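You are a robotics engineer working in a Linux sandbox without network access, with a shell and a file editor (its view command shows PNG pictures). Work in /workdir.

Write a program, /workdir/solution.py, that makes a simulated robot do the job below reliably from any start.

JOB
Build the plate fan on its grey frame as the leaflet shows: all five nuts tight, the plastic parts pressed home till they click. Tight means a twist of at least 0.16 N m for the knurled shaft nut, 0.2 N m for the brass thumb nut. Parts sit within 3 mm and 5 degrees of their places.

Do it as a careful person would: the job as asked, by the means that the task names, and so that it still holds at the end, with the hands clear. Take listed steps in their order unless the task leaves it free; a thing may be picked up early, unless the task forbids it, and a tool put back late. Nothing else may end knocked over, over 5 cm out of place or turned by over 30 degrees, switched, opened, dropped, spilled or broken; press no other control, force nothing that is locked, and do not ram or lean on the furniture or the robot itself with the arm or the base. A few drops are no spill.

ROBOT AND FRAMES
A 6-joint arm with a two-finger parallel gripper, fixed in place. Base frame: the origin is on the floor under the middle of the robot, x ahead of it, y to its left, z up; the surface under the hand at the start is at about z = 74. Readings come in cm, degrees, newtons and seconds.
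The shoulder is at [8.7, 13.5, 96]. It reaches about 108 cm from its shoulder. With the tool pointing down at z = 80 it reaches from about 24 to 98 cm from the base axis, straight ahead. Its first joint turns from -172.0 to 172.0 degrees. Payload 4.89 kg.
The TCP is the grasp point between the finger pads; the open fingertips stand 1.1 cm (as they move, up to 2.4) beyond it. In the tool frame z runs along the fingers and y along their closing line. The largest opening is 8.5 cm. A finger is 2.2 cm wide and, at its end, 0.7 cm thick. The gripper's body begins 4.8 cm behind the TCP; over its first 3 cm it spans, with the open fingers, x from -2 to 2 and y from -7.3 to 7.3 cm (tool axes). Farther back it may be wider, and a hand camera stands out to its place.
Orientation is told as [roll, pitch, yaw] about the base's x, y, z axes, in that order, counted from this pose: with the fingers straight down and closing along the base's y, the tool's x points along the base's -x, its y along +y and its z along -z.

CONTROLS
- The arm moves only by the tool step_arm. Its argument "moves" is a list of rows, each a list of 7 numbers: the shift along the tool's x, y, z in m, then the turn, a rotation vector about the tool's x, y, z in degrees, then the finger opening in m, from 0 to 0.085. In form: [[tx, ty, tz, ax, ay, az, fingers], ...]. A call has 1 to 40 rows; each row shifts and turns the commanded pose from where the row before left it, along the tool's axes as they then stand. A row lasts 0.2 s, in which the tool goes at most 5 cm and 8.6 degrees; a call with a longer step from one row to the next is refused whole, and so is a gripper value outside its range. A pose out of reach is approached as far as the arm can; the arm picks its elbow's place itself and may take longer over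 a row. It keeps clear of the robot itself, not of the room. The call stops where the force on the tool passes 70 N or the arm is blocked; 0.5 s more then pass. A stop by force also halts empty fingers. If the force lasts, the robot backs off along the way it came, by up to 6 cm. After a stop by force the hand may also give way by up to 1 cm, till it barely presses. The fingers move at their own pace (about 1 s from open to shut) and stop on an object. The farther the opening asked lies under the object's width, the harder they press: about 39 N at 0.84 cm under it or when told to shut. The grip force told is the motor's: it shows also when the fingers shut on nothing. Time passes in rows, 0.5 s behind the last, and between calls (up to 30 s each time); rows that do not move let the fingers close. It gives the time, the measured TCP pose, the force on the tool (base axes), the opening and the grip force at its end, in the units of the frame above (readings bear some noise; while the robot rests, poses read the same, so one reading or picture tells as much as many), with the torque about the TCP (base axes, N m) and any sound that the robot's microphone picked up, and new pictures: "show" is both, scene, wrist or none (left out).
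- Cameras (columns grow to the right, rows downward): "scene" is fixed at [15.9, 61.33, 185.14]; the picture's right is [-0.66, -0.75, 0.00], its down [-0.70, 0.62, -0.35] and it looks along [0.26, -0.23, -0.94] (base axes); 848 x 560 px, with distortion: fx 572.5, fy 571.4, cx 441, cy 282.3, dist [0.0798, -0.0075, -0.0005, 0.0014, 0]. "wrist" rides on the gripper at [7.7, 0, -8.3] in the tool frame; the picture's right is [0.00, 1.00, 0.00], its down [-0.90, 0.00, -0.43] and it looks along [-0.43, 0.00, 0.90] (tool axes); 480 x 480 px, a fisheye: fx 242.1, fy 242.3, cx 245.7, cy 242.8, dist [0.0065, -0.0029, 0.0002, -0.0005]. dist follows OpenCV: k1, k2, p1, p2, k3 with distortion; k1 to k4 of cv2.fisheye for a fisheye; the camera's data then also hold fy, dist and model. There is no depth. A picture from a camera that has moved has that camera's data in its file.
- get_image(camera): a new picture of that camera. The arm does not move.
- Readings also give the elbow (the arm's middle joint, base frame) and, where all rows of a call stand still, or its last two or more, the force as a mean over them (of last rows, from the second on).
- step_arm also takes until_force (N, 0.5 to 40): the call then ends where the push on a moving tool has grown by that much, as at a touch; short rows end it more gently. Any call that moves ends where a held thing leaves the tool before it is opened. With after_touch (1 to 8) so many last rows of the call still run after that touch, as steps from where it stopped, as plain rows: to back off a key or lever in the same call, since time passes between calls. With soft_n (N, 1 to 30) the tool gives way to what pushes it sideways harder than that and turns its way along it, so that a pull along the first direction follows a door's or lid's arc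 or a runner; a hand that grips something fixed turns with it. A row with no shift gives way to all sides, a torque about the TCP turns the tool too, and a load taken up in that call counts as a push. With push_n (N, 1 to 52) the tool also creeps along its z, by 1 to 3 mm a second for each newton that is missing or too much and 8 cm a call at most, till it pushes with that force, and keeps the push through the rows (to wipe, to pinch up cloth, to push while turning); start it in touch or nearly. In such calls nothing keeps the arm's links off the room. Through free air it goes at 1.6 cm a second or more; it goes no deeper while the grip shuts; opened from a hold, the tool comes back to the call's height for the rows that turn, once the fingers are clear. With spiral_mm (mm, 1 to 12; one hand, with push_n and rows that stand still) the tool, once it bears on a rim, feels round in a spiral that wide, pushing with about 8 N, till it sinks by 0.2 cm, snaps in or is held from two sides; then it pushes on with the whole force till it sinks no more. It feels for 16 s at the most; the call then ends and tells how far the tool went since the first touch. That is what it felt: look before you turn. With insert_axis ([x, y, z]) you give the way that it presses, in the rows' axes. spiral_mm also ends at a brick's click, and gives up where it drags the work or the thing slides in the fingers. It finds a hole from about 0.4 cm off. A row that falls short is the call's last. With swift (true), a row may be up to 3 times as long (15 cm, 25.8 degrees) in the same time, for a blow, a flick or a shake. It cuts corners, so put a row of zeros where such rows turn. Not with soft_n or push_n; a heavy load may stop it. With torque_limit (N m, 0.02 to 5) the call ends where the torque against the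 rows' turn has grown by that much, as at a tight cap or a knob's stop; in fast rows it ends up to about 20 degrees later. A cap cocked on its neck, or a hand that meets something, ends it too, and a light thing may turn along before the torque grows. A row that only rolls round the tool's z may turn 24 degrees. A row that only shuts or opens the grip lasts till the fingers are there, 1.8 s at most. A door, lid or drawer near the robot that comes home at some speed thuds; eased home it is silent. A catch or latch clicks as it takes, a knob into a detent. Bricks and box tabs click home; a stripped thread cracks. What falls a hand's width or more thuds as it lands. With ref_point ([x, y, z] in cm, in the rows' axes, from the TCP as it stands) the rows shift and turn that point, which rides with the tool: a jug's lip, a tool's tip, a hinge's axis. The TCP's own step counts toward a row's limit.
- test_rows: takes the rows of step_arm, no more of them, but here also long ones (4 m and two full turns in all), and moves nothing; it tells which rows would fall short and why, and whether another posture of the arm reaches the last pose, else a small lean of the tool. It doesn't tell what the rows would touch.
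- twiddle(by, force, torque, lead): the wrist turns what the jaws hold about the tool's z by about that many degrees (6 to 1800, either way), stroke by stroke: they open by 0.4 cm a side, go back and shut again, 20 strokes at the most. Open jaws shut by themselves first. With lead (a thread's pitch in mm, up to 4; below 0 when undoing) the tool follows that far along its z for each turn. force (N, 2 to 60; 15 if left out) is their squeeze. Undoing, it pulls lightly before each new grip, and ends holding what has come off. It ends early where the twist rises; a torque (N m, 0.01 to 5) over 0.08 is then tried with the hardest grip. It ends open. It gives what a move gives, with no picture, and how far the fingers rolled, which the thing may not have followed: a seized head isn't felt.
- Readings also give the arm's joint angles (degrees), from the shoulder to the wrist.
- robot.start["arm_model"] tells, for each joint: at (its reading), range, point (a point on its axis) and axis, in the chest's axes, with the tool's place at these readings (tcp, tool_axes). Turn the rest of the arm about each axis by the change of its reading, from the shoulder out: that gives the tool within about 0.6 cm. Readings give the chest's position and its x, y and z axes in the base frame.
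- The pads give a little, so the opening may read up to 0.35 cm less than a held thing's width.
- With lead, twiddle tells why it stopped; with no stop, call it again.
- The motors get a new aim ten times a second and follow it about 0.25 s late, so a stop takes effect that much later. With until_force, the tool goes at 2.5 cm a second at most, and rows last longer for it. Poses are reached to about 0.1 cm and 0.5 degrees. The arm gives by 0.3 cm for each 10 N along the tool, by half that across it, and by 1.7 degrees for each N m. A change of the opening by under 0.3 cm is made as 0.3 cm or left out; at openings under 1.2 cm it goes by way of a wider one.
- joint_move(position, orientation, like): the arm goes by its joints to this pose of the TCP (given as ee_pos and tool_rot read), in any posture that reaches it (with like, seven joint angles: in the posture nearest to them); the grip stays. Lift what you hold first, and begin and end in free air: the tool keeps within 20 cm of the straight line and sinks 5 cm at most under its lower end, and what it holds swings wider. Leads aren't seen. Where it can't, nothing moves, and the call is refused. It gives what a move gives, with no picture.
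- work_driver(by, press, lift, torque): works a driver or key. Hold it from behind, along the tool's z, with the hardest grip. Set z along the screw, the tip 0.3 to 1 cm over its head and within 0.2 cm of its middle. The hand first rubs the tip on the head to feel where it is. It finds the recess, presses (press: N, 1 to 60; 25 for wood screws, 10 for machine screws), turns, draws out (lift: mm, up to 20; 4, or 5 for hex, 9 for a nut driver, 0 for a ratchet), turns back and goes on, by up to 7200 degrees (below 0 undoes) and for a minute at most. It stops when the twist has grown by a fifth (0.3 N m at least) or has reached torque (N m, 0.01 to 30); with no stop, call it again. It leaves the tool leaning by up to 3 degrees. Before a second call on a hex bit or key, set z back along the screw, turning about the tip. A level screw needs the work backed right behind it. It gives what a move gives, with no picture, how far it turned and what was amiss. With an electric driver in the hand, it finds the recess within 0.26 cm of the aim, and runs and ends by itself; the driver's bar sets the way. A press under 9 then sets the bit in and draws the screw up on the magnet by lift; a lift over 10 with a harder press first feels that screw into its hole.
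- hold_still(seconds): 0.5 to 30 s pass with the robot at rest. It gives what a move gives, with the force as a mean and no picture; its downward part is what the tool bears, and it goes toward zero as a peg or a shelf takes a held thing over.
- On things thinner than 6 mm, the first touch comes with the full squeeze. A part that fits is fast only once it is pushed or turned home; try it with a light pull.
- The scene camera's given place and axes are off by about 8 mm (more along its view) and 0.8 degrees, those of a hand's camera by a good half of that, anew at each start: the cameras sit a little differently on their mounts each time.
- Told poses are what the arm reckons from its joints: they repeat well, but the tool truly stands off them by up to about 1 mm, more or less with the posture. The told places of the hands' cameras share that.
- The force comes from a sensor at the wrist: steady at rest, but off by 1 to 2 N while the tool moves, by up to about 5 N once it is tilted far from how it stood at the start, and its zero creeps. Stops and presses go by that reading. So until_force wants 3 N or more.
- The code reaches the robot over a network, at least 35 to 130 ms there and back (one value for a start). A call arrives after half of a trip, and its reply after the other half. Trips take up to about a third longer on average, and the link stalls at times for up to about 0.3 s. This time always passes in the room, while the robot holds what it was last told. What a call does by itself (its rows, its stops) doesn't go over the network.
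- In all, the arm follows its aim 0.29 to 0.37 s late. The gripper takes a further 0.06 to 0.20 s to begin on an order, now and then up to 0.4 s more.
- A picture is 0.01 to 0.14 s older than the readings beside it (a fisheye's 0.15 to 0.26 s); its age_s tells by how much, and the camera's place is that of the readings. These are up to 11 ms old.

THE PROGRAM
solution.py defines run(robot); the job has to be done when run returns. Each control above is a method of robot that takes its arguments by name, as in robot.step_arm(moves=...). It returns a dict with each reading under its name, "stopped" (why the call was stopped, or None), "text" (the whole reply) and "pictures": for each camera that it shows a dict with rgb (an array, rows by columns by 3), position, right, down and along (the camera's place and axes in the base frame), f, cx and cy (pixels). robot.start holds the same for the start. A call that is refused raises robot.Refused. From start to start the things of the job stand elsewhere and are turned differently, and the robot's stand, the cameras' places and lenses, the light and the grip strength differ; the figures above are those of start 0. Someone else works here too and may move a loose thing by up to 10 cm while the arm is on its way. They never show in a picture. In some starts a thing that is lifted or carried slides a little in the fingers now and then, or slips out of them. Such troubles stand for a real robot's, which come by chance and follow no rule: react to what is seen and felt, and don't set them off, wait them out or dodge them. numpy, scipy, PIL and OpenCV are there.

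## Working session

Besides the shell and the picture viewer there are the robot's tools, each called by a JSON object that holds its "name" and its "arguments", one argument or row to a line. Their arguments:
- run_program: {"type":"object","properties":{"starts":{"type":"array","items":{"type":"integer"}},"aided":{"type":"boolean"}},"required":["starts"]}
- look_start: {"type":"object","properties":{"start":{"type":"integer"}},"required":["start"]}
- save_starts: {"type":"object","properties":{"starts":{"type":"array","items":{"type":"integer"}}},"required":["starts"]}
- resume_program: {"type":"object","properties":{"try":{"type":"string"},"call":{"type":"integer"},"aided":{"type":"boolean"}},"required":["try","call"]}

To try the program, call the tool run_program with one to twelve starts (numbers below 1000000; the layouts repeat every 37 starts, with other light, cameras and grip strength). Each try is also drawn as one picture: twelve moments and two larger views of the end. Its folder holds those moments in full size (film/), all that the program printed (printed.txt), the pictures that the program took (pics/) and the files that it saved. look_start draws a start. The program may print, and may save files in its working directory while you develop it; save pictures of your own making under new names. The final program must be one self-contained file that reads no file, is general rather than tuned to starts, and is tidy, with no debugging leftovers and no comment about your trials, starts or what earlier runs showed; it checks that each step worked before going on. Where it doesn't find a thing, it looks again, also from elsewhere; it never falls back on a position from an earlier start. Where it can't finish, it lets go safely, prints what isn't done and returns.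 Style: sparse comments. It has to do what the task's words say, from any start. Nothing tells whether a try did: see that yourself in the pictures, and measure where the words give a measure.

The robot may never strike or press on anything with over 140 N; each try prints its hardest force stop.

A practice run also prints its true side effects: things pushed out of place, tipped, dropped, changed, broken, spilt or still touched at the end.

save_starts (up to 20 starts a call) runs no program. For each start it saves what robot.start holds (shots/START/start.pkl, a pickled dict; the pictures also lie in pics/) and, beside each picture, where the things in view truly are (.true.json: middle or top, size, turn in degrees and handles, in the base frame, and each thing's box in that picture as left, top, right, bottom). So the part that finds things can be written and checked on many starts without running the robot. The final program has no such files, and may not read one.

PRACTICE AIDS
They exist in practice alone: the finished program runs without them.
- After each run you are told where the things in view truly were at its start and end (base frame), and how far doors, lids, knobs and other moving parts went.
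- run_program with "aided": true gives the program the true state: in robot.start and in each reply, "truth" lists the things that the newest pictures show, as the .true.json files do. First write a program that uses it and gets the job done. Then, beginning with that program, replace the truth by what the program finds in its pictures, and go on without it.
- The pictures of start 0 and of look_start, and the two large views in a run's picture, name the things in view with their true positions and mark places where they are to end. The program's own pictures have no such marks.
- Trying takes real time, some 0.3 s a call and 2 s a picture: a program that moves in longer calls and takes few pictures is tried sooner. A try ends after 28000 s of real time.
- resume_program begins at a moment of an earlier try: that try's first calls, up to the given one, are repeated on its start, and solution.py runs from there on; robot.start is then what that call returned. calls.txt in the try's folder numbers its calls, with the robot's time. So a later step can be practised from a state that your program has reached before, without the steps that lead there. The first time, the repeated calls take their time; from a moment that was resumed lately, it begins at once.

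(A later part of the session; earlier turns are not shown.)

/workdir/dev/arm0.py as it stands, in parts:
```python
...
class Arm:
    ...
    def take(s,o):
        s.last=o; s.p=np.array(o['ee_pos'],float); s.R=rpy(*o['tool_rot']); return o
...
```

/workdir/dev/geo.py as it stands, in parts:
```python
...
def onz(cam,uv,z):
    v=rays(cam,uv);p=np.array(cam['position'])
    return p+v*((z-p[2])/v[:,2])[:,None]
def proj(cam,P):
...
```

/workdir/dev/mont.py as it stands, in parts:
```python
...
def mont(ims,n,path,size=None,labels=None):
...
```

View /workdir/dev/a.png

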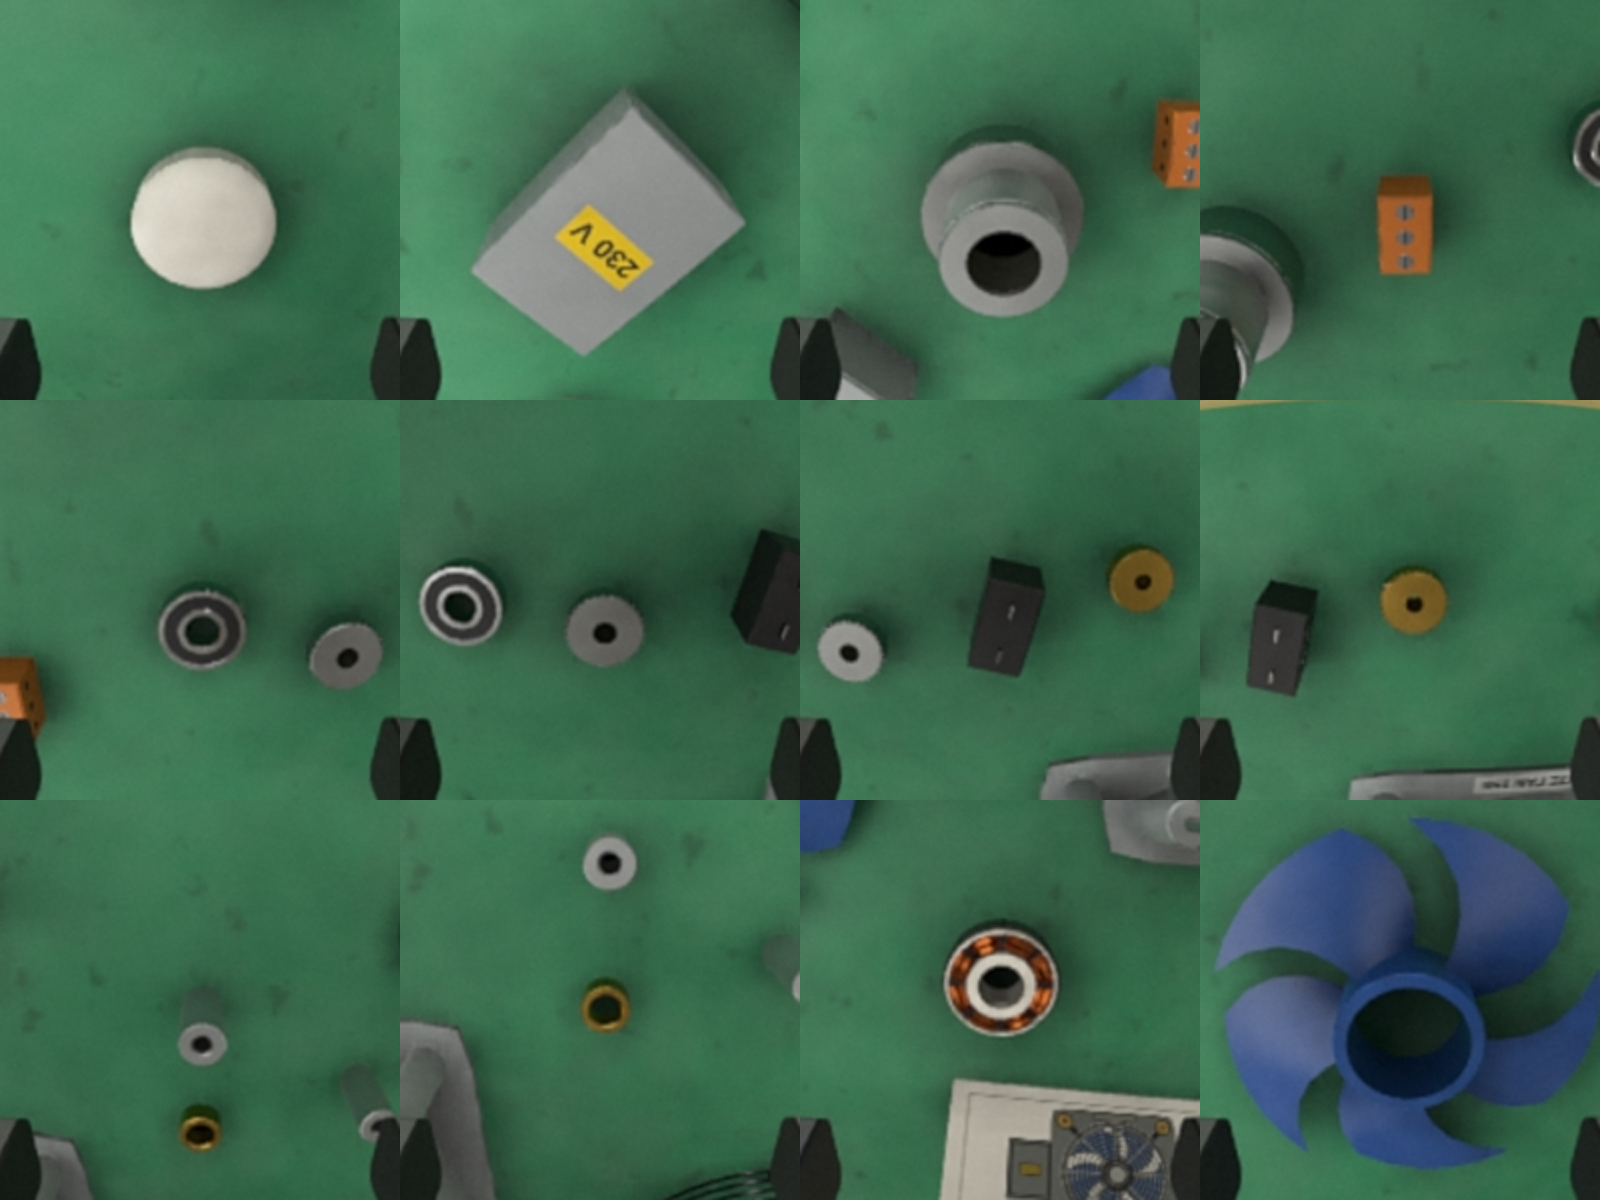

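View /workdir/dev/b.png

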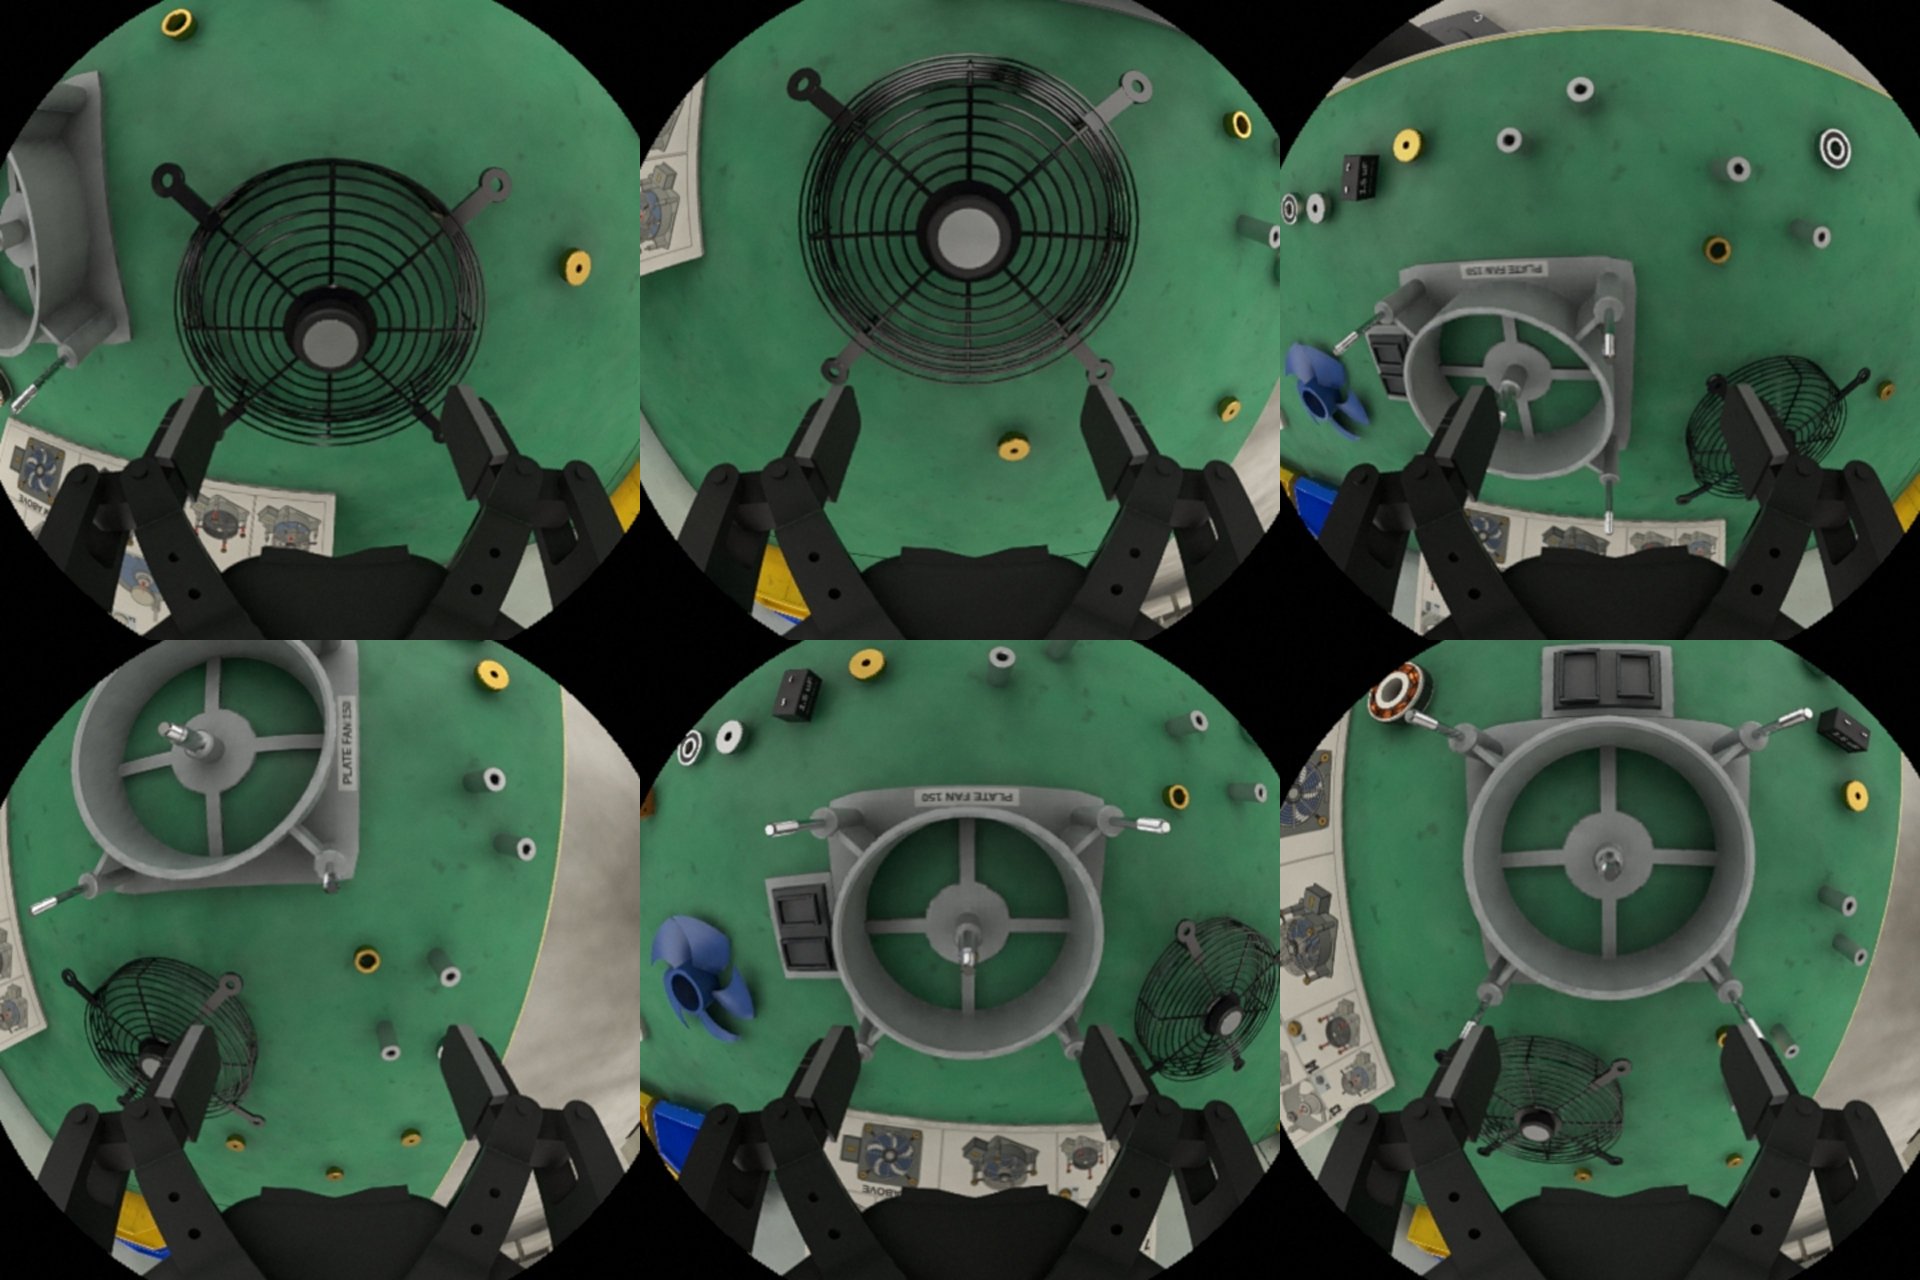

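```bash
cd /workdir; cat > solution.py <<'E'
import sys,os
sys.path.insert(0,'/workdir/dev')
def run(robot):
    from arm0 import Arm,rpy,np
    a=Arm(robot)
    c=np.array([52.4,42.0])
    a.go([*a.p[:2],95])
    k=0
    def shot():
        nonlocal k
        o=a.take(robot.step_arm(moves=[[0,0,0,0,0,0,.085]]*2))
        a.pic(f'v{k:02d}'); k+=1
    for yaw in (0,45,90,135,180,135,0,-45,-90):
        R=rpy(0,0,yaw)
        for dx,z in ((-5,90),) if k>4 else ((-5,90),):
            p=np.array([*c,z])+R@np.array([dx,0,0]); a.go(p,R); shot()
    for xy,z,yaw,pit in [((52.4,42),100,0,0),((50,28),88,0,0),((58,28.5),88,0,0),((52.4,22),80,-90,0),((52.4,28.5),84,90,0),((40,42),88,0,0),((38,42),88,0,-25),((36,42),83,0,-25),((36,50),80,0,-25),((36,28),80,0,-25),((44.4,50),88,0,0),((50,50),88,0,0),((52.4,42),86,0,0),((56,42),86,0,0),((45,66),84,0,-25),((59.5,66.3),84,0,0),((64,66.3),84,0,0)]:
        R=rpy(0,pit,yaw)
        a.go([*a.p[:2],max(z,92)]); a.go([*xy,max(z,92)],R); a.go([*xy,z],R,until_force=10); shot()
    for xy,z in [((33,3.7),81),((56,-6.7),78),((42,-5.2),79),((48,14),80)]:
        R=rpy(0,-25,0)
        a.go([*a.p[:2],max(z,92)]); a.go([*xy,max(z,92)],R); a.go([*xy,z],R,until_force=10); shot()
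    a.go([*a.p[:2],92]); a.go([45,12,92],rpy(0,0,0))
    for g in (8.5,6,4,2,0):
        o=a.take(robot.step_arm(moves=[[0,0,0,0,0,0,g/100]]*6)); a.gap=g
        a.go([44,-15,80]); a.pic(f'g{g}')
        o=a.go([44,-15,73],step=.3,until_force=4); print(g,o['ee_pos'],o['contact_force'],o['finger_gap'],o['stopped'])
        a.go([44,-15,80])
E
```

```text
(no output)
```

{"name": "run_program", "arguments": {
  "starts": [0]
}}

```text
start 0: the program ran to its end; ended at 246 s after 160 calls; force stops 0; side effects: none; picture: runs/005_start0/film.png
truly, at the start (base frame, cm): plate fan frame middle [52.4, 38.9, 79.5], turned -90.0 degrees; small stator middle [67.8, 27.6, 75.2], turned 156.0 degrees; sealed bearing middle [32.4, 67.3, 74.5], turned 96.0 degrees; sealed bearing middle [35.0, 18.6, 74.5], turned -179.0 degrees; brass spacer middle [41.5, 57.7, 74.6], turned 90.0 degrees; small rotor middle [40.8, 3.7, 76.9], turned -118.0 degrees; guard sleeve middle [35.6, 57.8, 75.8], turned 22.0 degrees; guard sleeve middle [34.1, 44.0, 75.8], turned 156.0 degrees; guard sleeve middle [31.2, 48.3, 75.8], turned 102.0 degrees; guard sleeve middle [39.3, 64.8, 75.8], turned 145.0 degrees; small wire guard middle [59.5, 66.3, 76.5], turned -1.0 degrees; knurled shaft nut middle [35.9, 23.8, 74.8], turned 87.0 degrees; blue impeller middle [57.3, 14.1, 75.6], turned -88.0 degrees; white nose cap middle [65.0, -6.7, 75.0], turned 142.0 degrees; terminal block middle [38.1, 10.9, 75.1], turned -179.0 degrees; small capacitor middle [34.3, 30.1, 75.3], turned 166.0 degrees
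truly, at the end (base frame, cm): plate fan frame middle [52.4, 38.9, 79.5], turned -90.0 degrees; small stator middle [67.8, 27.6, 75.2], turned 156.0 degrees; sealed bearing middle [32.4, 67.3, 74.5], turned 96.0 degrees; sealed bearing middle [35.0, 18.6, 74.5], turned -179.0 degrees; brass spacer middle [41.5, 57.7, 74.6], turned 90.0 degrees; small rotor middle [40.8, 3.7, 76.9], turned -118.0 degrees; guard sleeve middle [35.6, 57.8, 75.8], turned 22.0 degrees; guard sleeve middle [34.1, 44.0, 75.8], turned 156.0 degrees; guard sleeve middle [31.2, 48.3, 75.8], turned 102.0 degrees; guard sleeve middle [39.3, 64.8, 75.8], turned 145.0 degrees; small wire guard middle [59.5, 66.3, 76.5], turned -1.0 degrees; knurled shaft nut middle [35.9, 23.8, 74.8], turned 87.0 degrees; blue impeller middle [57.3, 14.1, 75.6], turned -88.0 degrees; white nose cap middle [65.0, -6.7, 75.0], turned 142.0 degrees; terminal block middle [38.1, 10.9, 75.1], turned -179.0 degrees; small capacitor middle [34.3, 30.1, 75.3], turned 166.0 degrees
8.5 [43.94, -14.97, 75.04] [-0.9, 0.7, 1.7] 8.53 stopped in row 19: the force on the tool changed by as much as was asked; the commanded pose now lies on the row's line, as far along as the tool got
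6 [44.08, -15.07, 75.84] [-0.1, 0.9, 2.8] 6.05 stopped in row 16: the force on the tool changed by as much as was asked; the commanded pose now lies on the row's line, as far along as the tool got
4 [44.02, -14.97, 76.21] [-0.4, 0.9, 1.6] 4.03 stopped in row 15: the force on the tool changed by as much as was asked; the commanded pose now lies on the row's line, as far along as the tool got
2 [44.04, -15.02, 76.38] [-0.3, 0.2, 1.6] 2.04 stopped in row 15: the force on the tool changed by as much as was asked; the commanded pose now lies on the row's line, as far along as the tool got
0 [44.04, -15.02, 76.33] [-0.3, 0.7, 1.6] 0.0 stopped in row 15: the force on the tool changed by as much as was asked; the commanded pose now lies on the row's line, as far along as the tool got
```

```bash
cd /workdir/dev; cat > sfm.py <<'E'
from geo import *
import glob,sys
from scipy.spatial.transform import Rotation as Rot
from scipy.optimize import least_squares
V=[pickle.load(open(f,'rb')) for f in sorted(glob.glob('../runs/005_start0/v*.pkl'))]
for k,v in enumerate(V):
    c=v['cam'];R=v['R']
    print(k,np.round(v['p'],2),np.round(R.T@(c['position']-v['p']),2),np.round(R.T@c['along'],4),np.round(R.T@c['right'],4),c['age_s'])
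E
python3 sfm.py; python3 -c "
from geo import *;from mont import mont
L=lambda n:pickle.load(open(f'../runs/005_start0/{n}.pkl','rb'))['cam']['rgb']
mont([L(f'v{k:02d}') for k in (12,16,17,23,26,28)],3,'b.png',640)
"
```

```text
0 [57.34 41.97 89.93] [ 7.73 -0.07 -8.4 ] [-0.4308 -0.0013  0.9024] [-3.0e-04  1.0e+00  1.2e-03] 0.202
1 [55.99 45.59 90.  ] [ 7.73 -0.05 -8.41] [-4.303e-01  7.000e-04  9.027e-01] [ 8.e-04  1.e+00 -4.e-04] 0.204
2 [52.39 47.   90.  ] [ 7.75 -0.   -8.39] [-0.4308  0.0013  0.9024] [ 4.0e-04  1.0e+00 -1.2e-03] 0.205
3 [48.9  45.54 90.02] [ 7.73  0.05 -8.42] [-4.295e-01  6.000e-04  9.032e-01] [ 4.e-04  1.e+00 -6.e-04] 0.206
4 [47.38 41.99 90.01] [ 7.69  0.06 -8.39] [-4.311e-01  3.000e-04  9.024e-01] [-9.e-04  1.e+00 -8.e-04] 0.207
5 [48.84 45.51 89.98] [ 7.74  0.04 -8.41] [-4.298e-01  7.000e-04  9.030e-01] [ 7.e-04  1.e+00 -4.e-04] 0.185
6 [57.38 42.   89.97] [ 7.69 -0.07 -8.4 ] [-4.304e-01  7.000e-04  9.027e-01] [ 3.e-04  1.e+00 -7.e-04] 0.194
7 [55.98 38.48 89.95] [ 7.64 -0.04 -8.39] [-0.4307 -0.0012  0.9026] [-3.0000e-04  1.0001e+00  1.2000e-03] 0.185
8 [52.38 36.97 90.01] [ 7.65  0.01 -8.38] [-0.4309 -0.0011  0.9024] [-1.0e-04  1.0e+00  1.2e-03] 0.187
9 [52.35 41.98 99.94] [ 7.68 -0.03 -8.4 ] [-4.302e-01 -4.000e-04  9.027e-01] [6.e-04 1.e+00 7.e-04] 0.193
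10 [50.04 28.07 88.02] [ 7.69 -0.1  -8.38] [-4.298e-01  8.000e-04  9.029e-01] [ 6.e-04  1.e+00 -7.e-04] 0.212
11 [57.92 28.46 88.05] [ 7.7  -0.07 -8.4 ] [-4.294e-01 -3.000e-04  9.032e-01] [-7.e-04  1.e+00  0.e+00] 0.202
12 [52.4  21.98 79.96] [ 7.64  0.01 -8.41] [-4.310e-01 -1.000e-04  9.024e-01] [-1.2e-03  1.0e+00 -4.0e-04] 0.19
13 [52.43 28.57 84.02] [ 7.76 -0.02 -8.38] [-4.291e-01 -5.000e-04  9.033e-01] [-8.e-04  1.e+00  0.e+00] 0.215
14 [39.97 41.97 88.  ] [ 7.68 -0.08 -8.38] [-4.303e-01 -8.000e-04  9.027e-01] [3.e-04 1.e+00 9.e-04] 0.203
15 [38.02 42.02 88.06] [ 7.67 -0.06 -8.37] [-0.4305  0.      0.9026] [-3.e-04  1.e+00 -2.e-04] 0.197
16 [36.03 41.97 83.05] [ 7.65 -0.05 -8.38] [-0.4306 -0.0012  0.9025] [-8.e-04  1.e+00  1.e-03] 0.2
17 [36.03 50.03 80.04] [ 7.63 -0.05 -8.38] [-0.4295 -0.0013  0.903 ] [-2.0e-04  1.0e+00  1.1e-03] 0.185
18 [36.01 27.93 80.  ] [ 7.65 -0.09 -8.4 ] [-4.291e-01  4.000e-04  9.033e-01] [ 3.e-04  1.e+00 -3.e-04] 0.201
19 [44.39 50.02 88.11] [ 7.65 -0.09 -8.39] [-4.297e-01 -4.000e-04  9.029e-01] [-9.e-04  1.e+00 -0.e+00] 0.208
20 [49.97 50.01 88.  ] [ 7.68 -0.08 -8.36] [-0.4305 -0.      0.9026] [-0.  1. -0.] 0.208
21 [52.38 42.04 86.  ] [ 7.67 -0.06 -8.41] [-0.4292 -0.      0.9032] [-1.e-04  1.e+00 -1.e-04] 0.194
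22 [56.04 41.97 86.02] [ 7.7  -0.07 -8.37] [-4.307e-01 -5.000e-04  9.024e-01] [3.e-04 1.e+00 7.e-04] 0.2
23 [45.   66.01 84.02] [ 7.66 -0.04 -8.38] [-0.4294 -0.0016  0.9031] [-0.0011  1.      0.0013] 0.209
24 [59.63 66.31 84.01] [ 7.68 -0.06 -8.39] [-4.297e-01  2.000e-04  9.029e-01] [-1.e-04  1.e+00 -3.e-04] 0.2
25 [64.03 66.21 84.03] [ 7.67 -0.07 -8.38] [-4.301e-01  6.000e-04  9.029e-01] [ 1.e-04  1.e+00 -6.e-04] 0.195
26 [34.56  7.19 92.03] [ 7.65 -0.06 -8.4 ] [-0.4297 -0.0013  0.903 ] [-5.0e-04  1.0e+00  1.2e-03] 0.214
27 [56.03 -6.66 78.06] [ 7.62 -0.08 -8.39] [-4.293e-01 -2.000e-04  9.032e-01] [-6.e-04  1.e+00 -0.e+00] 0.204
28 [41.93 -5.21 84.16] [ 7.62 -0.08 -8.38] [-4.302e-01  1.000e-04  9.028e-01] [ 3.e-04  1.e+00 -0.e+00] 0.213
29 [48.03 13.97 80.03] [ 7.67 -0.08 -8.4 ] [-4.295e-01 -7.000e-04  9.031e-01] [-6.e-04  1.e+00  5.e-04] 0.2
```

View /workdir/dev/b.png

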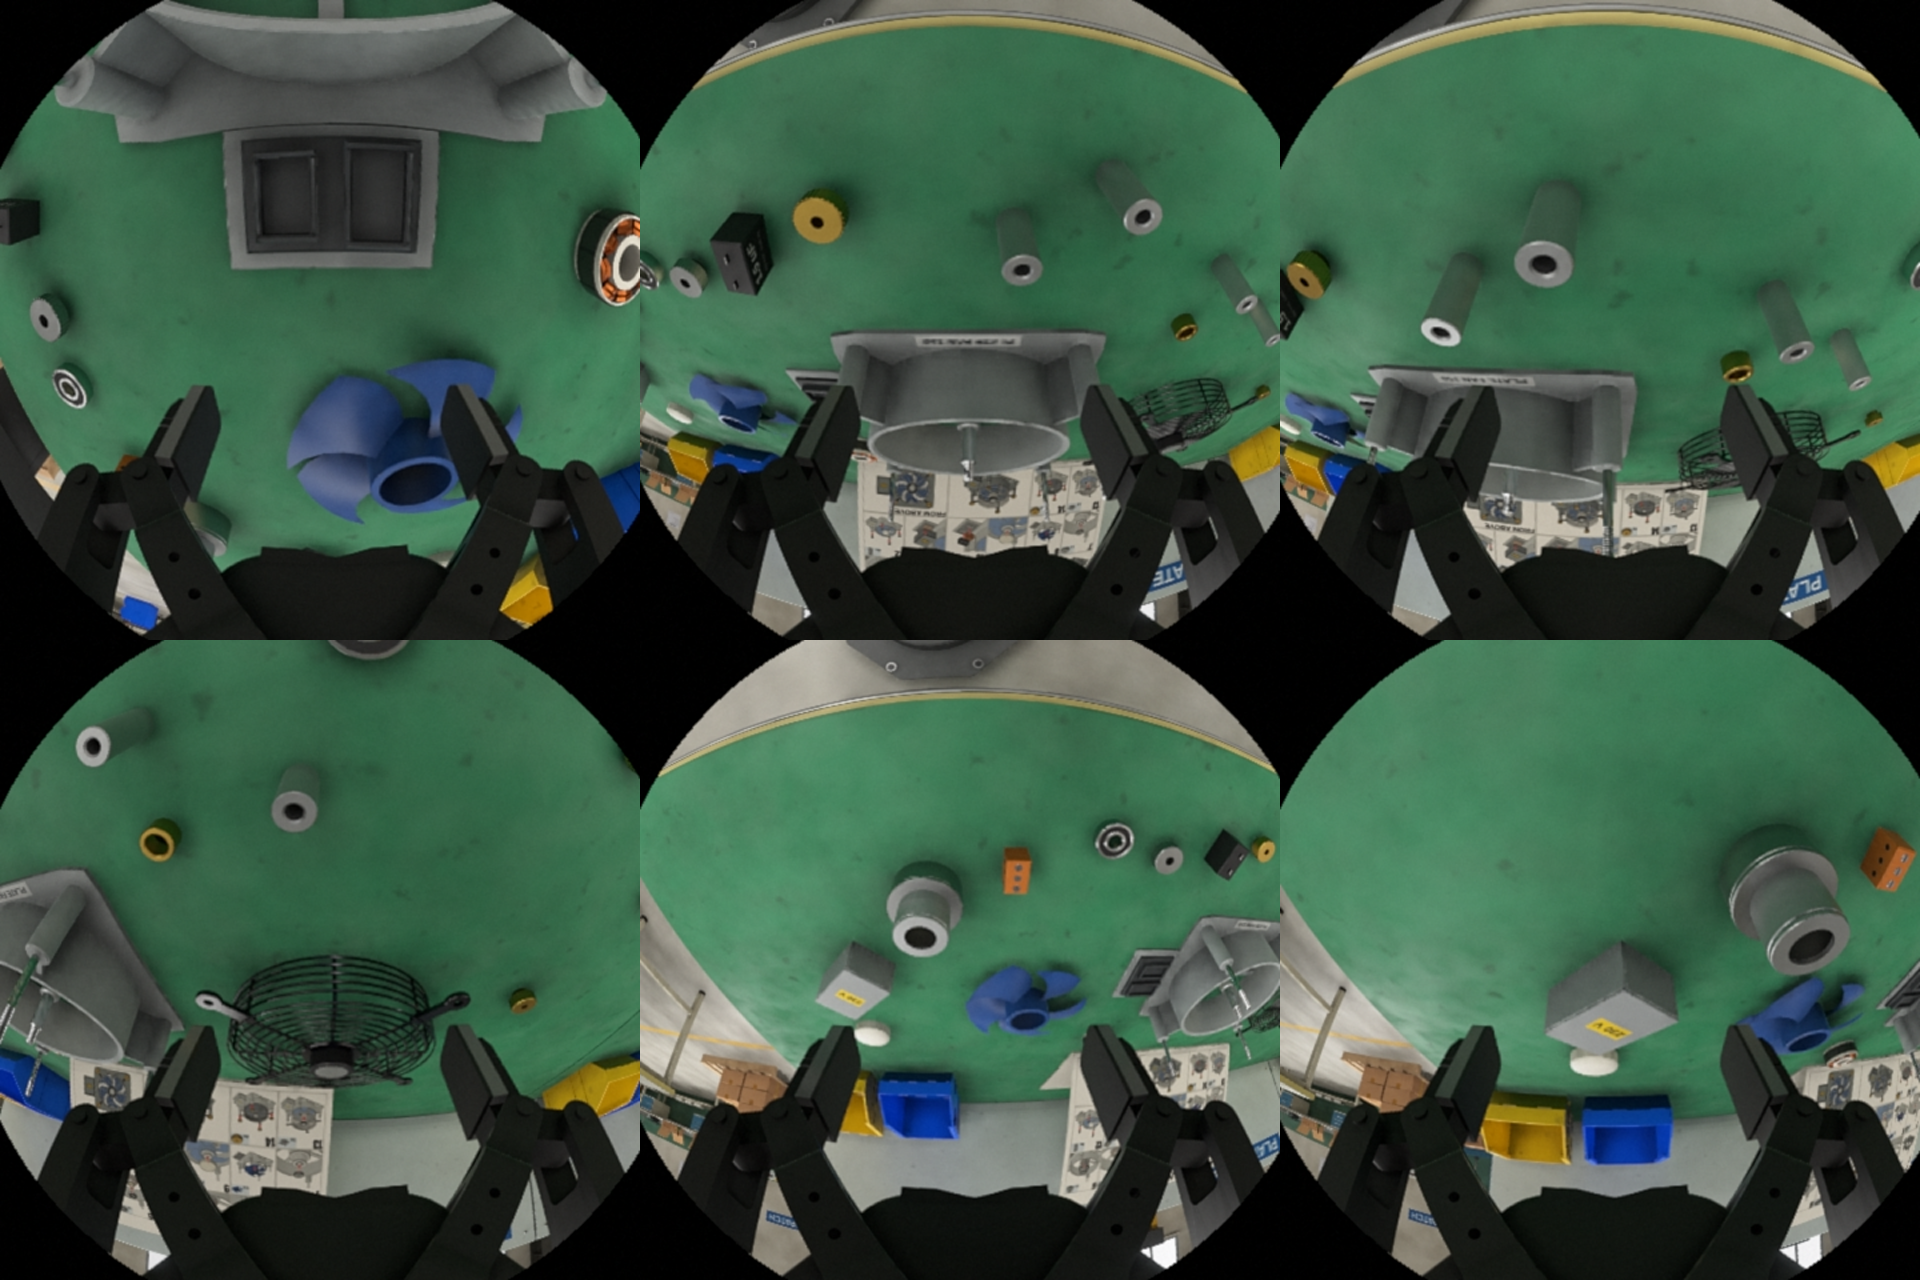

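```bash
cd /workdir/dev; cat > sfm.py <<'E'
from geo import *
import glob,sys
from scipy.spatial.transform import Rotation as Rot
from scipy.optimize import least_squares
from scipy.sparse import lil_matrix
V=[pickle.load(open(f,'rb')) for f in sorted(glob.glob(sys.argv[1]+'/v*.pkl'))]
S=.08
xs=np.arange(20,85,S);ys=np.arange(-10,90,S)
X,Y=np.meshgrid(xs,ys,indexing='ij');G=np.stack([X,Y,0*X+74],-1)
def fix(c,x):
    A=np.array([c['right'],c['down'],c['along']]); d=dict(c)
    d['position']=c['position']+x[:3]@A
    B=Rot.from_rotvec(x[3:6]/57.3).as_matrix().T@A
    d['right'],d['down'],d['along']=B
    return d
def rect(c):
    m=proj(c,G).astype('f4'); im=cv2.remap(c['rgb'],m[...,0],m[...,1],cv2.INTER_LINEAR).astype('f4')
    ok=(im[...,1]>1.25*im[...,0])&(im[...,1]>1.1*im[...,2])&(im[...,1]>50)
    h=c['position'][2]-74
    ok&=np.hypot(X-c['position'][0],Y-c['position'][1])<1.15*h
    g=np.log(im[...,1]+5); g=cv2.GaussianBlur(g,(0,0),1.2)-cv2.GaussianBlur(g,(0,0),6)
    return g,cv2.erode(ok.astype('u1'),np.ones((51,51)))>0
mount=np.zeros(6)
for it in range(2):
    Rs=[rect(fix(v['cam'],mount)) for v in V]
    pts=[];taken=np.zeros(X.shape,'u1');obs=[]
    for i,(g,ok) in enumerate(Rs):
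        f=cv2.goodFeaturesToTrack(g,60,.05,20,mask=(ok&(taken==0)).astype('u1'),blockSize=11)
        if f is None: continue
        for u,v in f[:,0].astype(int):
            if min(u,v)<45 or u>len(ys)-45 or v>len(xs)-45: continue
            T=g[v-16:v+17,u-16:u+17];o=[];w=22 if it==0 else 6
            for j,(g2,ok2) in enumerate(Rs):
                if not ok2[v,u]: continue
                r=cv2.matchTemplate(g2[v-16-w:v+17+w,u-16-w:u+17+w],T,cv2.TM_CCOEFF_NORMED)
                a,b=np.unravel_index(r.argmax(),r.shape)
                if r[a,b]<.8 or min(a,b)<1 or max(a,b)>2*w-1: continue
                sp=lambda l,c,h:.5*(l-h)/(l-2*c+h)
                P=np.array([xs[v]+(a-w+sp(*r[a-1:a+2,b]))*S,ys[u]+(b-w+sp(*r[a,b-1:b+2]))*S,74])
                o.append((j,len(pts),*proj(fix(V[j]['cam'],mount),P)))
            if len(o)>2: obs+=o;pts.append((xs[v],ys[u]));cv2.circle(taken,(u,v),15,1,-1)
    obs=np.array(obs);pts=np.array(pts);J=obs[:,0].astype(int);I=obs[:,1].astype(int)
    print(len(pts),len(obs),np.bincount(J))
    def res(x,per):
        P=np.zeros((len(obs),3))
        for j in set(J):
            c=fix(V[j]['cam'],x[:6])
            if per: c['position']=c['position']+x[7+3*j:10+3*j]
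            P[J==j]=onz(c,obs[J==j,2:],74+x[6])
        M=np.array([np.bincount(I,P[:,k])/np.bincount(I) for k in (0,1)]).T
        return np.r_[(P[:,:2]-M[I]).ravel(),x[7:]*.1,x[6]*.01,x[:3]*.001]
    r=least_squares(res,np.r_[mount,0],args=(0,),loss='soft_l1',f_scale=.02); mount=r.x[:6]
    print(np.round(r.x,3),np.median(abs(r.fun)))
r=least_squares(res,np.r_[r.x,np.zeros(3*len(V))],args=(1,),loss='soft_l1',f_scale=.02)
print(np.round(r.x[:7],3),np.median(abs(r.fun)))
out=[]
for j,v in enumerate(V):
    c=v['cam'];d=c['position']-v['p']-v['R']@[7.695,0,-8.39]
    print(j,np.round(v['p']),(J==j).sum(),np.round(r.x[7+3*j:10+3*j],3),np.round(d,3))
    c=fix(c,r.x[:6]);c['position']=c['position']+r.x[7+3*j:10+3*j]-[0,0,r.x[6]];out.append(c)
pickle.dump(out,open('cal0.pkl','wb'))
c=fix(V[0]['cam'],r.x[:6]);print(V[0]['R'].T@(c['position']-V[0]['p']))
E
time python3 sfm.py ../runs/005_start0
```

```text
125 728 [38 41 48 48 34 48 39 25 46 62 23 20  9 15 31 30 14 11  3 42 39 26 13  7
  3  0  7  0  0  6]
[-0.104 -0.198  0.453 -0.49   0.185  0.166  0.002] 0.01820901389314855
108 612 [32 30 39 43 30 43 32 25 36 53 24 21  8 13 26 26 10  4  1 36 33 20 13  6
  4  0  1  0  0  3]
[-0.105 -0.196  0.45  -0.492  0.187  0.165  0.001] 0.016616380550857457
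[-0.107 -0.333  0.918 -0.454  0.184  0.14  -0.221] 0.011537113664385146
0 [57. 42. 90.] 32 [ 0.     0.011 -0.031] [-0.04  -0.07   0.007]
1 [56. 46. 90.] 30 [-0.046 -0.042 -0.025] [ 0.011 -0.059  0.017]
2 [52. 47. 90.] 39 [-0.015 -0.042 -0.037] [ 0.001 -0.06  -0.003]
3 [49. 46. 90.] 43 [-0.005 -0.059 -0.05 ] [-0.011 -0.058  0.033]
4 [47. 42. 90.] 30 [ 0.018 -0.017 -0.025] [-0.005 -0.064  0.   ]
5 [49. 46. 90.] 43 [ 0.006 -0.038 -0.048] [-0.001 -0.058  0.023]
6 [57. 42. 90.] 32 [-0.032 -0.021 -0.022] [ 0.    -0.075  0.007]
7 [56. 38. 90.] 25 [-0.017  0.003 -0.01 ] [ 0.011 -0.071 -0.003]
8 [52. 37. 90.] 36 [-0.009  0.006 -0.026] [ 0.015 -0.05  -0.007]
9 [ 52.  42. 100.] 53 [ 0.031  0.002 -0.15 ] [ 0.01  -0.031  0.007]
10 [50. 28. 88.] 24 [ 0.052  0.168 -0.003] [ 0.005 -0.102 -0.01 ]
11 [58. 28. 88.] 21 [-0.046  0.165 -0.006] [-0.002 -0.072  0.008]
12 [52. 22. 80.] 8 [-0.026  0.143  0.036] [ 0.008 -0.05   0.017]
13 [52. 29. 84.] 13 [-0.009  0.179  0.039] [ 0.016 -0.06  -0.006]
14 [40. 42. 88.] 26 [ 0.193 -0.01   0.005] [ 0.015 -0.077 -0.01 ]
15 [38. 42. 88.] 26 [ 0.039 -0.025 -0.025] [ 0.03  -0.064 -0.012]
16 [36. 42. 83.] 10 [ 0.045 -0.053  0.031] [ 0.042 -0.054  0.013]
17 [36. 50. 80.] 4 [ 0.023 -0.149  0.05 ] [ 0.067 -0.053  0.017]
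18 [36. 28. 80.] 1 [0.023 0.096 0.066] [ 0.035 -0.09   0.032]
19 [44. 50. 88.] 36 [ 0.098 -0.089  0.01 ] [ 0.045 -0.09   0.   ]
20 [50. 50. 88.] 33 [ 0.025 -0.104  0.038] [ 0.015 -0.078 -0.03 ]
21 [52. 42. 86.] 20 [ 0.029 -0.02   0.007] [ 0.024 -0.057  0.017]
22 [56. 42. 86.] 13 [-0.06  -0.004  0.027] [-0.007 -0.069 -0.016]
23 [45. 66. 84.] 6 [-0.091 -0.356  0.039] [ 0.04  -0.038  0.008]
24 [60. 66. 84.] 4 [-0.1   -0.346  0.037] [ 0.014 -0.059 -0.003]
25 [64. 66. 84.] 0 [ 0. -0.  0.] [ 0.024 -0.069 -0.013]
26 [35.  7. 92.] 1 [-0.005  0.407  0.047] [ 0.038 -0.055  0.031]
27 [56. -7. 78.] 0 [ 0.  0. -0.] [ 0.062 -0.076  0.033]
28 [42. -5. 84.] 0 [ 0. -0. -0.] [ 0.07  -0.076  0.018]
29 [48. 14. 80.] 3 [-0.082  0.329  0.003] [ 0.022 -0.082  0.02 ]
[ 7.63939803 -0.17873527 -7.42464976]
real	0m15.204s
user	0m20.744s
sys	0m1.750s
```

```bash
cd /workdir/dev; python3 - <<'E'
s=open('sfm.py').read()
s=s.replace("return np.r_[(P[:,:2]-M[I]).ravel(),x[7:]*.1,x[6]*.01,x[:3]*.001]","""e=np.zeros((len(obs),2))
        for j in set(J):
            c=fix(V[j]['cam'],x[:6])
            if per: c['position']=c['position']+x[7+3*j:10+3*j]
            e[J==j]=proj(c,np.c_[M[I[J==j]],np.full((J==j).sum(),74+x[6])])-obs[J==j,2:]
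        return np.r_[e.ravel()*.08,x[7:]*.3,x[6]*.01,x[:3]*.001]""")
s=s.replace("S=.08\n","""S=.08
A0=np.array([[0,1,0],[-.9028,0,-.4301],[-.4301,0,.9028]])
for v in V:
    c=v['cam'];v['R']=np.array([c['right'],c['down'],c['along']]).T@A0
    if len(sys.argv)>2: c['position']=v['p']+v['R']@[7.695,0,-8.39]
""")
open('sfm.py','w').write(s)
E
python3 sfm.py ../runs/005_start0 ee | head -5;  python3 sfm.py ../runs/005_start0
```

```text
131 744 [41 42 47 52 35 49 42 24 47 66 27 19  7 14 34 30 13 10  3 39 42 27 12  8
  4  0  5  0  0  5]
[-0.134 -0.192  0.459 -0.485  0.229  0.205 -0.022] 0.01211866995995706
116 659 [38 35 40 48 32 46 34 27 39 59 25 21  7  9 27 28 13  9  2 37 32 21 17  5
  3  0  2  0  0  3]
125 728 [38 41 48 48 34 48 39 25 46 62 23 20  9 15 31 30 14 11  3 42 39 26 13  7
  3  0  7  0  0  6]
[-0.117 -0.197  0.44  -0.498  0.205  0.181  0.009] 0.012057014154793252
112 603 [31 30 37 43 29 41 33 23 36 50 24 21  7 12 26 23 13  6  1 37 32 20 15  6
  3  0  1  0  0  3]
[-0.122 -0.195  0.43  -0.502  0.216  0.181  0.018] 0.01219798845277751
[-0.109 -0.161  0.408 -0.46   0.182  0.176  0.043] 0.008575578817628866
0 [57. 42. 90.] 31 [ 0.039  0.027 -0.007] [-0.033 -0.083  0.012]
1 [56. 46. 90.] 30 [-0.018  0.003 -0.008] [ 0.006 -0.051  0.019]
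2 [52. 47. 90.] 37 [ 0.015  0.013 -0.019] [-0.013 -0.053  0.002]
3 [49. 46. 90.] 43 [-0.002 -0.007 -0.024] [-0.012 -0.067  0.027]
4 [47. 42. 90.] 29 [ 0.006  0.013 -0.014] [-0.015 -0.063  0.007]
5 [49. 46. 90.] 41 [ 0.007  0.011 -0.023] [-0.005 -0.067  0.02 ]
6 [57. 42. 90.] 33 [ 0.008 -0.007  0.006] [ 0.003 -0.067  0.009]
7 [56. 38. 90.] 23 [-0.002  0.     0.029] [ 0.006 -0.083  0.001]
8 [52. 37. 90.] 36 [ 0.005  0.01  -0.001] [ 0.004 -0.057  0.001]
9 [ 52.  42. 100.] 50 [0.009 0.014 0.009] [ 0.011 -0.033  0.008]
10 [50. 28. 88.] 24 [-0.004  0.014  0.011] [ 0.002 -0.093 -0.012]
11 [58. 28. 88.] 21 [-0.002  0.006  0.006] [-0.008 -0.077  0.001]
12 [52. 22. 80.] 7 [-0.005 -0.044 -0.016] [ 0.002 -0.059  0.024]
13 [52. 29. 84.] 12 [-0.012 -0.017  0.009] [ 0.024 -0.069 -0.015]
14 [40. 42. 88.] 26 [0.018 0.026 0.001] [ 0.017 -0.082 -0.009]
15 [38. 42. 88.] 23 [ 0.036  0.002 -0.003] [ 0.031 -0.065 -0.007]
16 [36. 42. 83.] 13 [ 0.016 -0.026 -0.008] [ 0.045 -0.068  0.02 ]
17 [36. 50. 80.] 6 [-0.014 -0.024 -0.007] [ 0.064 -0.066  0.01 ]
18 [36. 28. 80.] 1 [-0.003 -0.022 -0.015] [ 0.03  -0.086  0.019]
19 [44. 50. 88.] 37 [-0.019  0.049  0.011] [ 0.041 -0.098 -0.003]
20 [50. 50. 88.] 32 [-0.018  0.022  0.04 ] [ 0.019 -0.078 -0.027]
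21 [52. 42. 86.] 20 [ 0.02  -0.014  0.005] [ 0.016 -0.058  0.009]
22 [56. 42. 86.] 15 [-0.038  0.011  0.01 ] [-0.001 -0.072 -0.01 ]
23 [45. 66. 84.] 6 [-0.008 -0.03   0.024] [ 0.036 -0.057  0.   ]
24 [60. 66. 84.] 3 [-0.011 -0.026  0.005] [ 0.01  -0.058 -0.006]
25 [64. 66. 84.] 0 [ 0. -0. -0.] [ 0.024 -0.064 -0.015]
26 [35.  7. 92.] 1 [0.006 0.005 0.008] [ 0.036 -0.069  0.026]
27 [56. -7. 78.] 0 [ 0. -0.  0.] [ 0.059 -0.08   0.024]
28 [42. -5. 84.] 0 [-0.  0.  0.] [ 0.071 -0.074  0.019]
29 [48. 14. 80.] 3 [-0.024 -0.01  -0.024] [ 0.02  -0.091  0.013]
[ 7.69849338 -0.19187497 -7.9645523 ]
```

```bash
cd /workdir/dev; cat > meas.py <<'E'
from geo import *;from mont import mont
C=pickle.load(open('cal0.pkl','rb'))
def plane(c,o,u,v,ru,rv,s,grid=1,gain=1.3):
    U,V=np.meshgrid(np.arange(ru[0],ru[1],s),np.arange(rv[1],rv[0],-s))
    m=proj(c,np.array(o)+U[...,None]*np.array(u)+V[...,None]*np.array(v)).astype('f4')
    im=np.clip(cv2.remap(c['rgb'],m[...,0],m[...,1],cv2.INTER_CUBIC)*gain,0,255).astype('u1')
    if grid:
      for a in np.arange(np.ceil(ru[0]),ru[1],grid):
        cv2.putText(im,f'{a:g}',(int((a-ru[0])/s)-5,12),0,.4,(255,255,0))
        for b in np.arange(np.ceil(rv[0]),rv[1],grid):
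            cv2.circle(im,(int(round((a-ru[0])/s)),int(round((rv[1]-b)/s))),1,(255,0,0),-1)
      for b in np.arange(np.ceil(rv[0]),rv[1],grid): cv2.putText(im,f'{b:g}',(0,int((rv[1]-b)/s)+4),0,.4,(255,255,0))
    return im
if __name__=='__main__':
    o=np.array([52.4,42,74.]);X=np.array([0,-1.,0]);Y=np.array([1.,0,0]);Z=np.array([0,0,1.])
    mont([plane(C[2],o+Z*.4,X,Y,(-11,17),(-11,11),.03),plane(C[12],o+Z*.8,X,Y,(8,17.4),(-5,5),.0136),
      plane(C[15],o,X,Z,(-9,9),(-1,13),.02),plane(C[17],o-8*Y-8*X,X,Z,(-4,14),(-1,13),.02)],2,'a.png')
E
python3 meas.py
```

```text
(no output)
```

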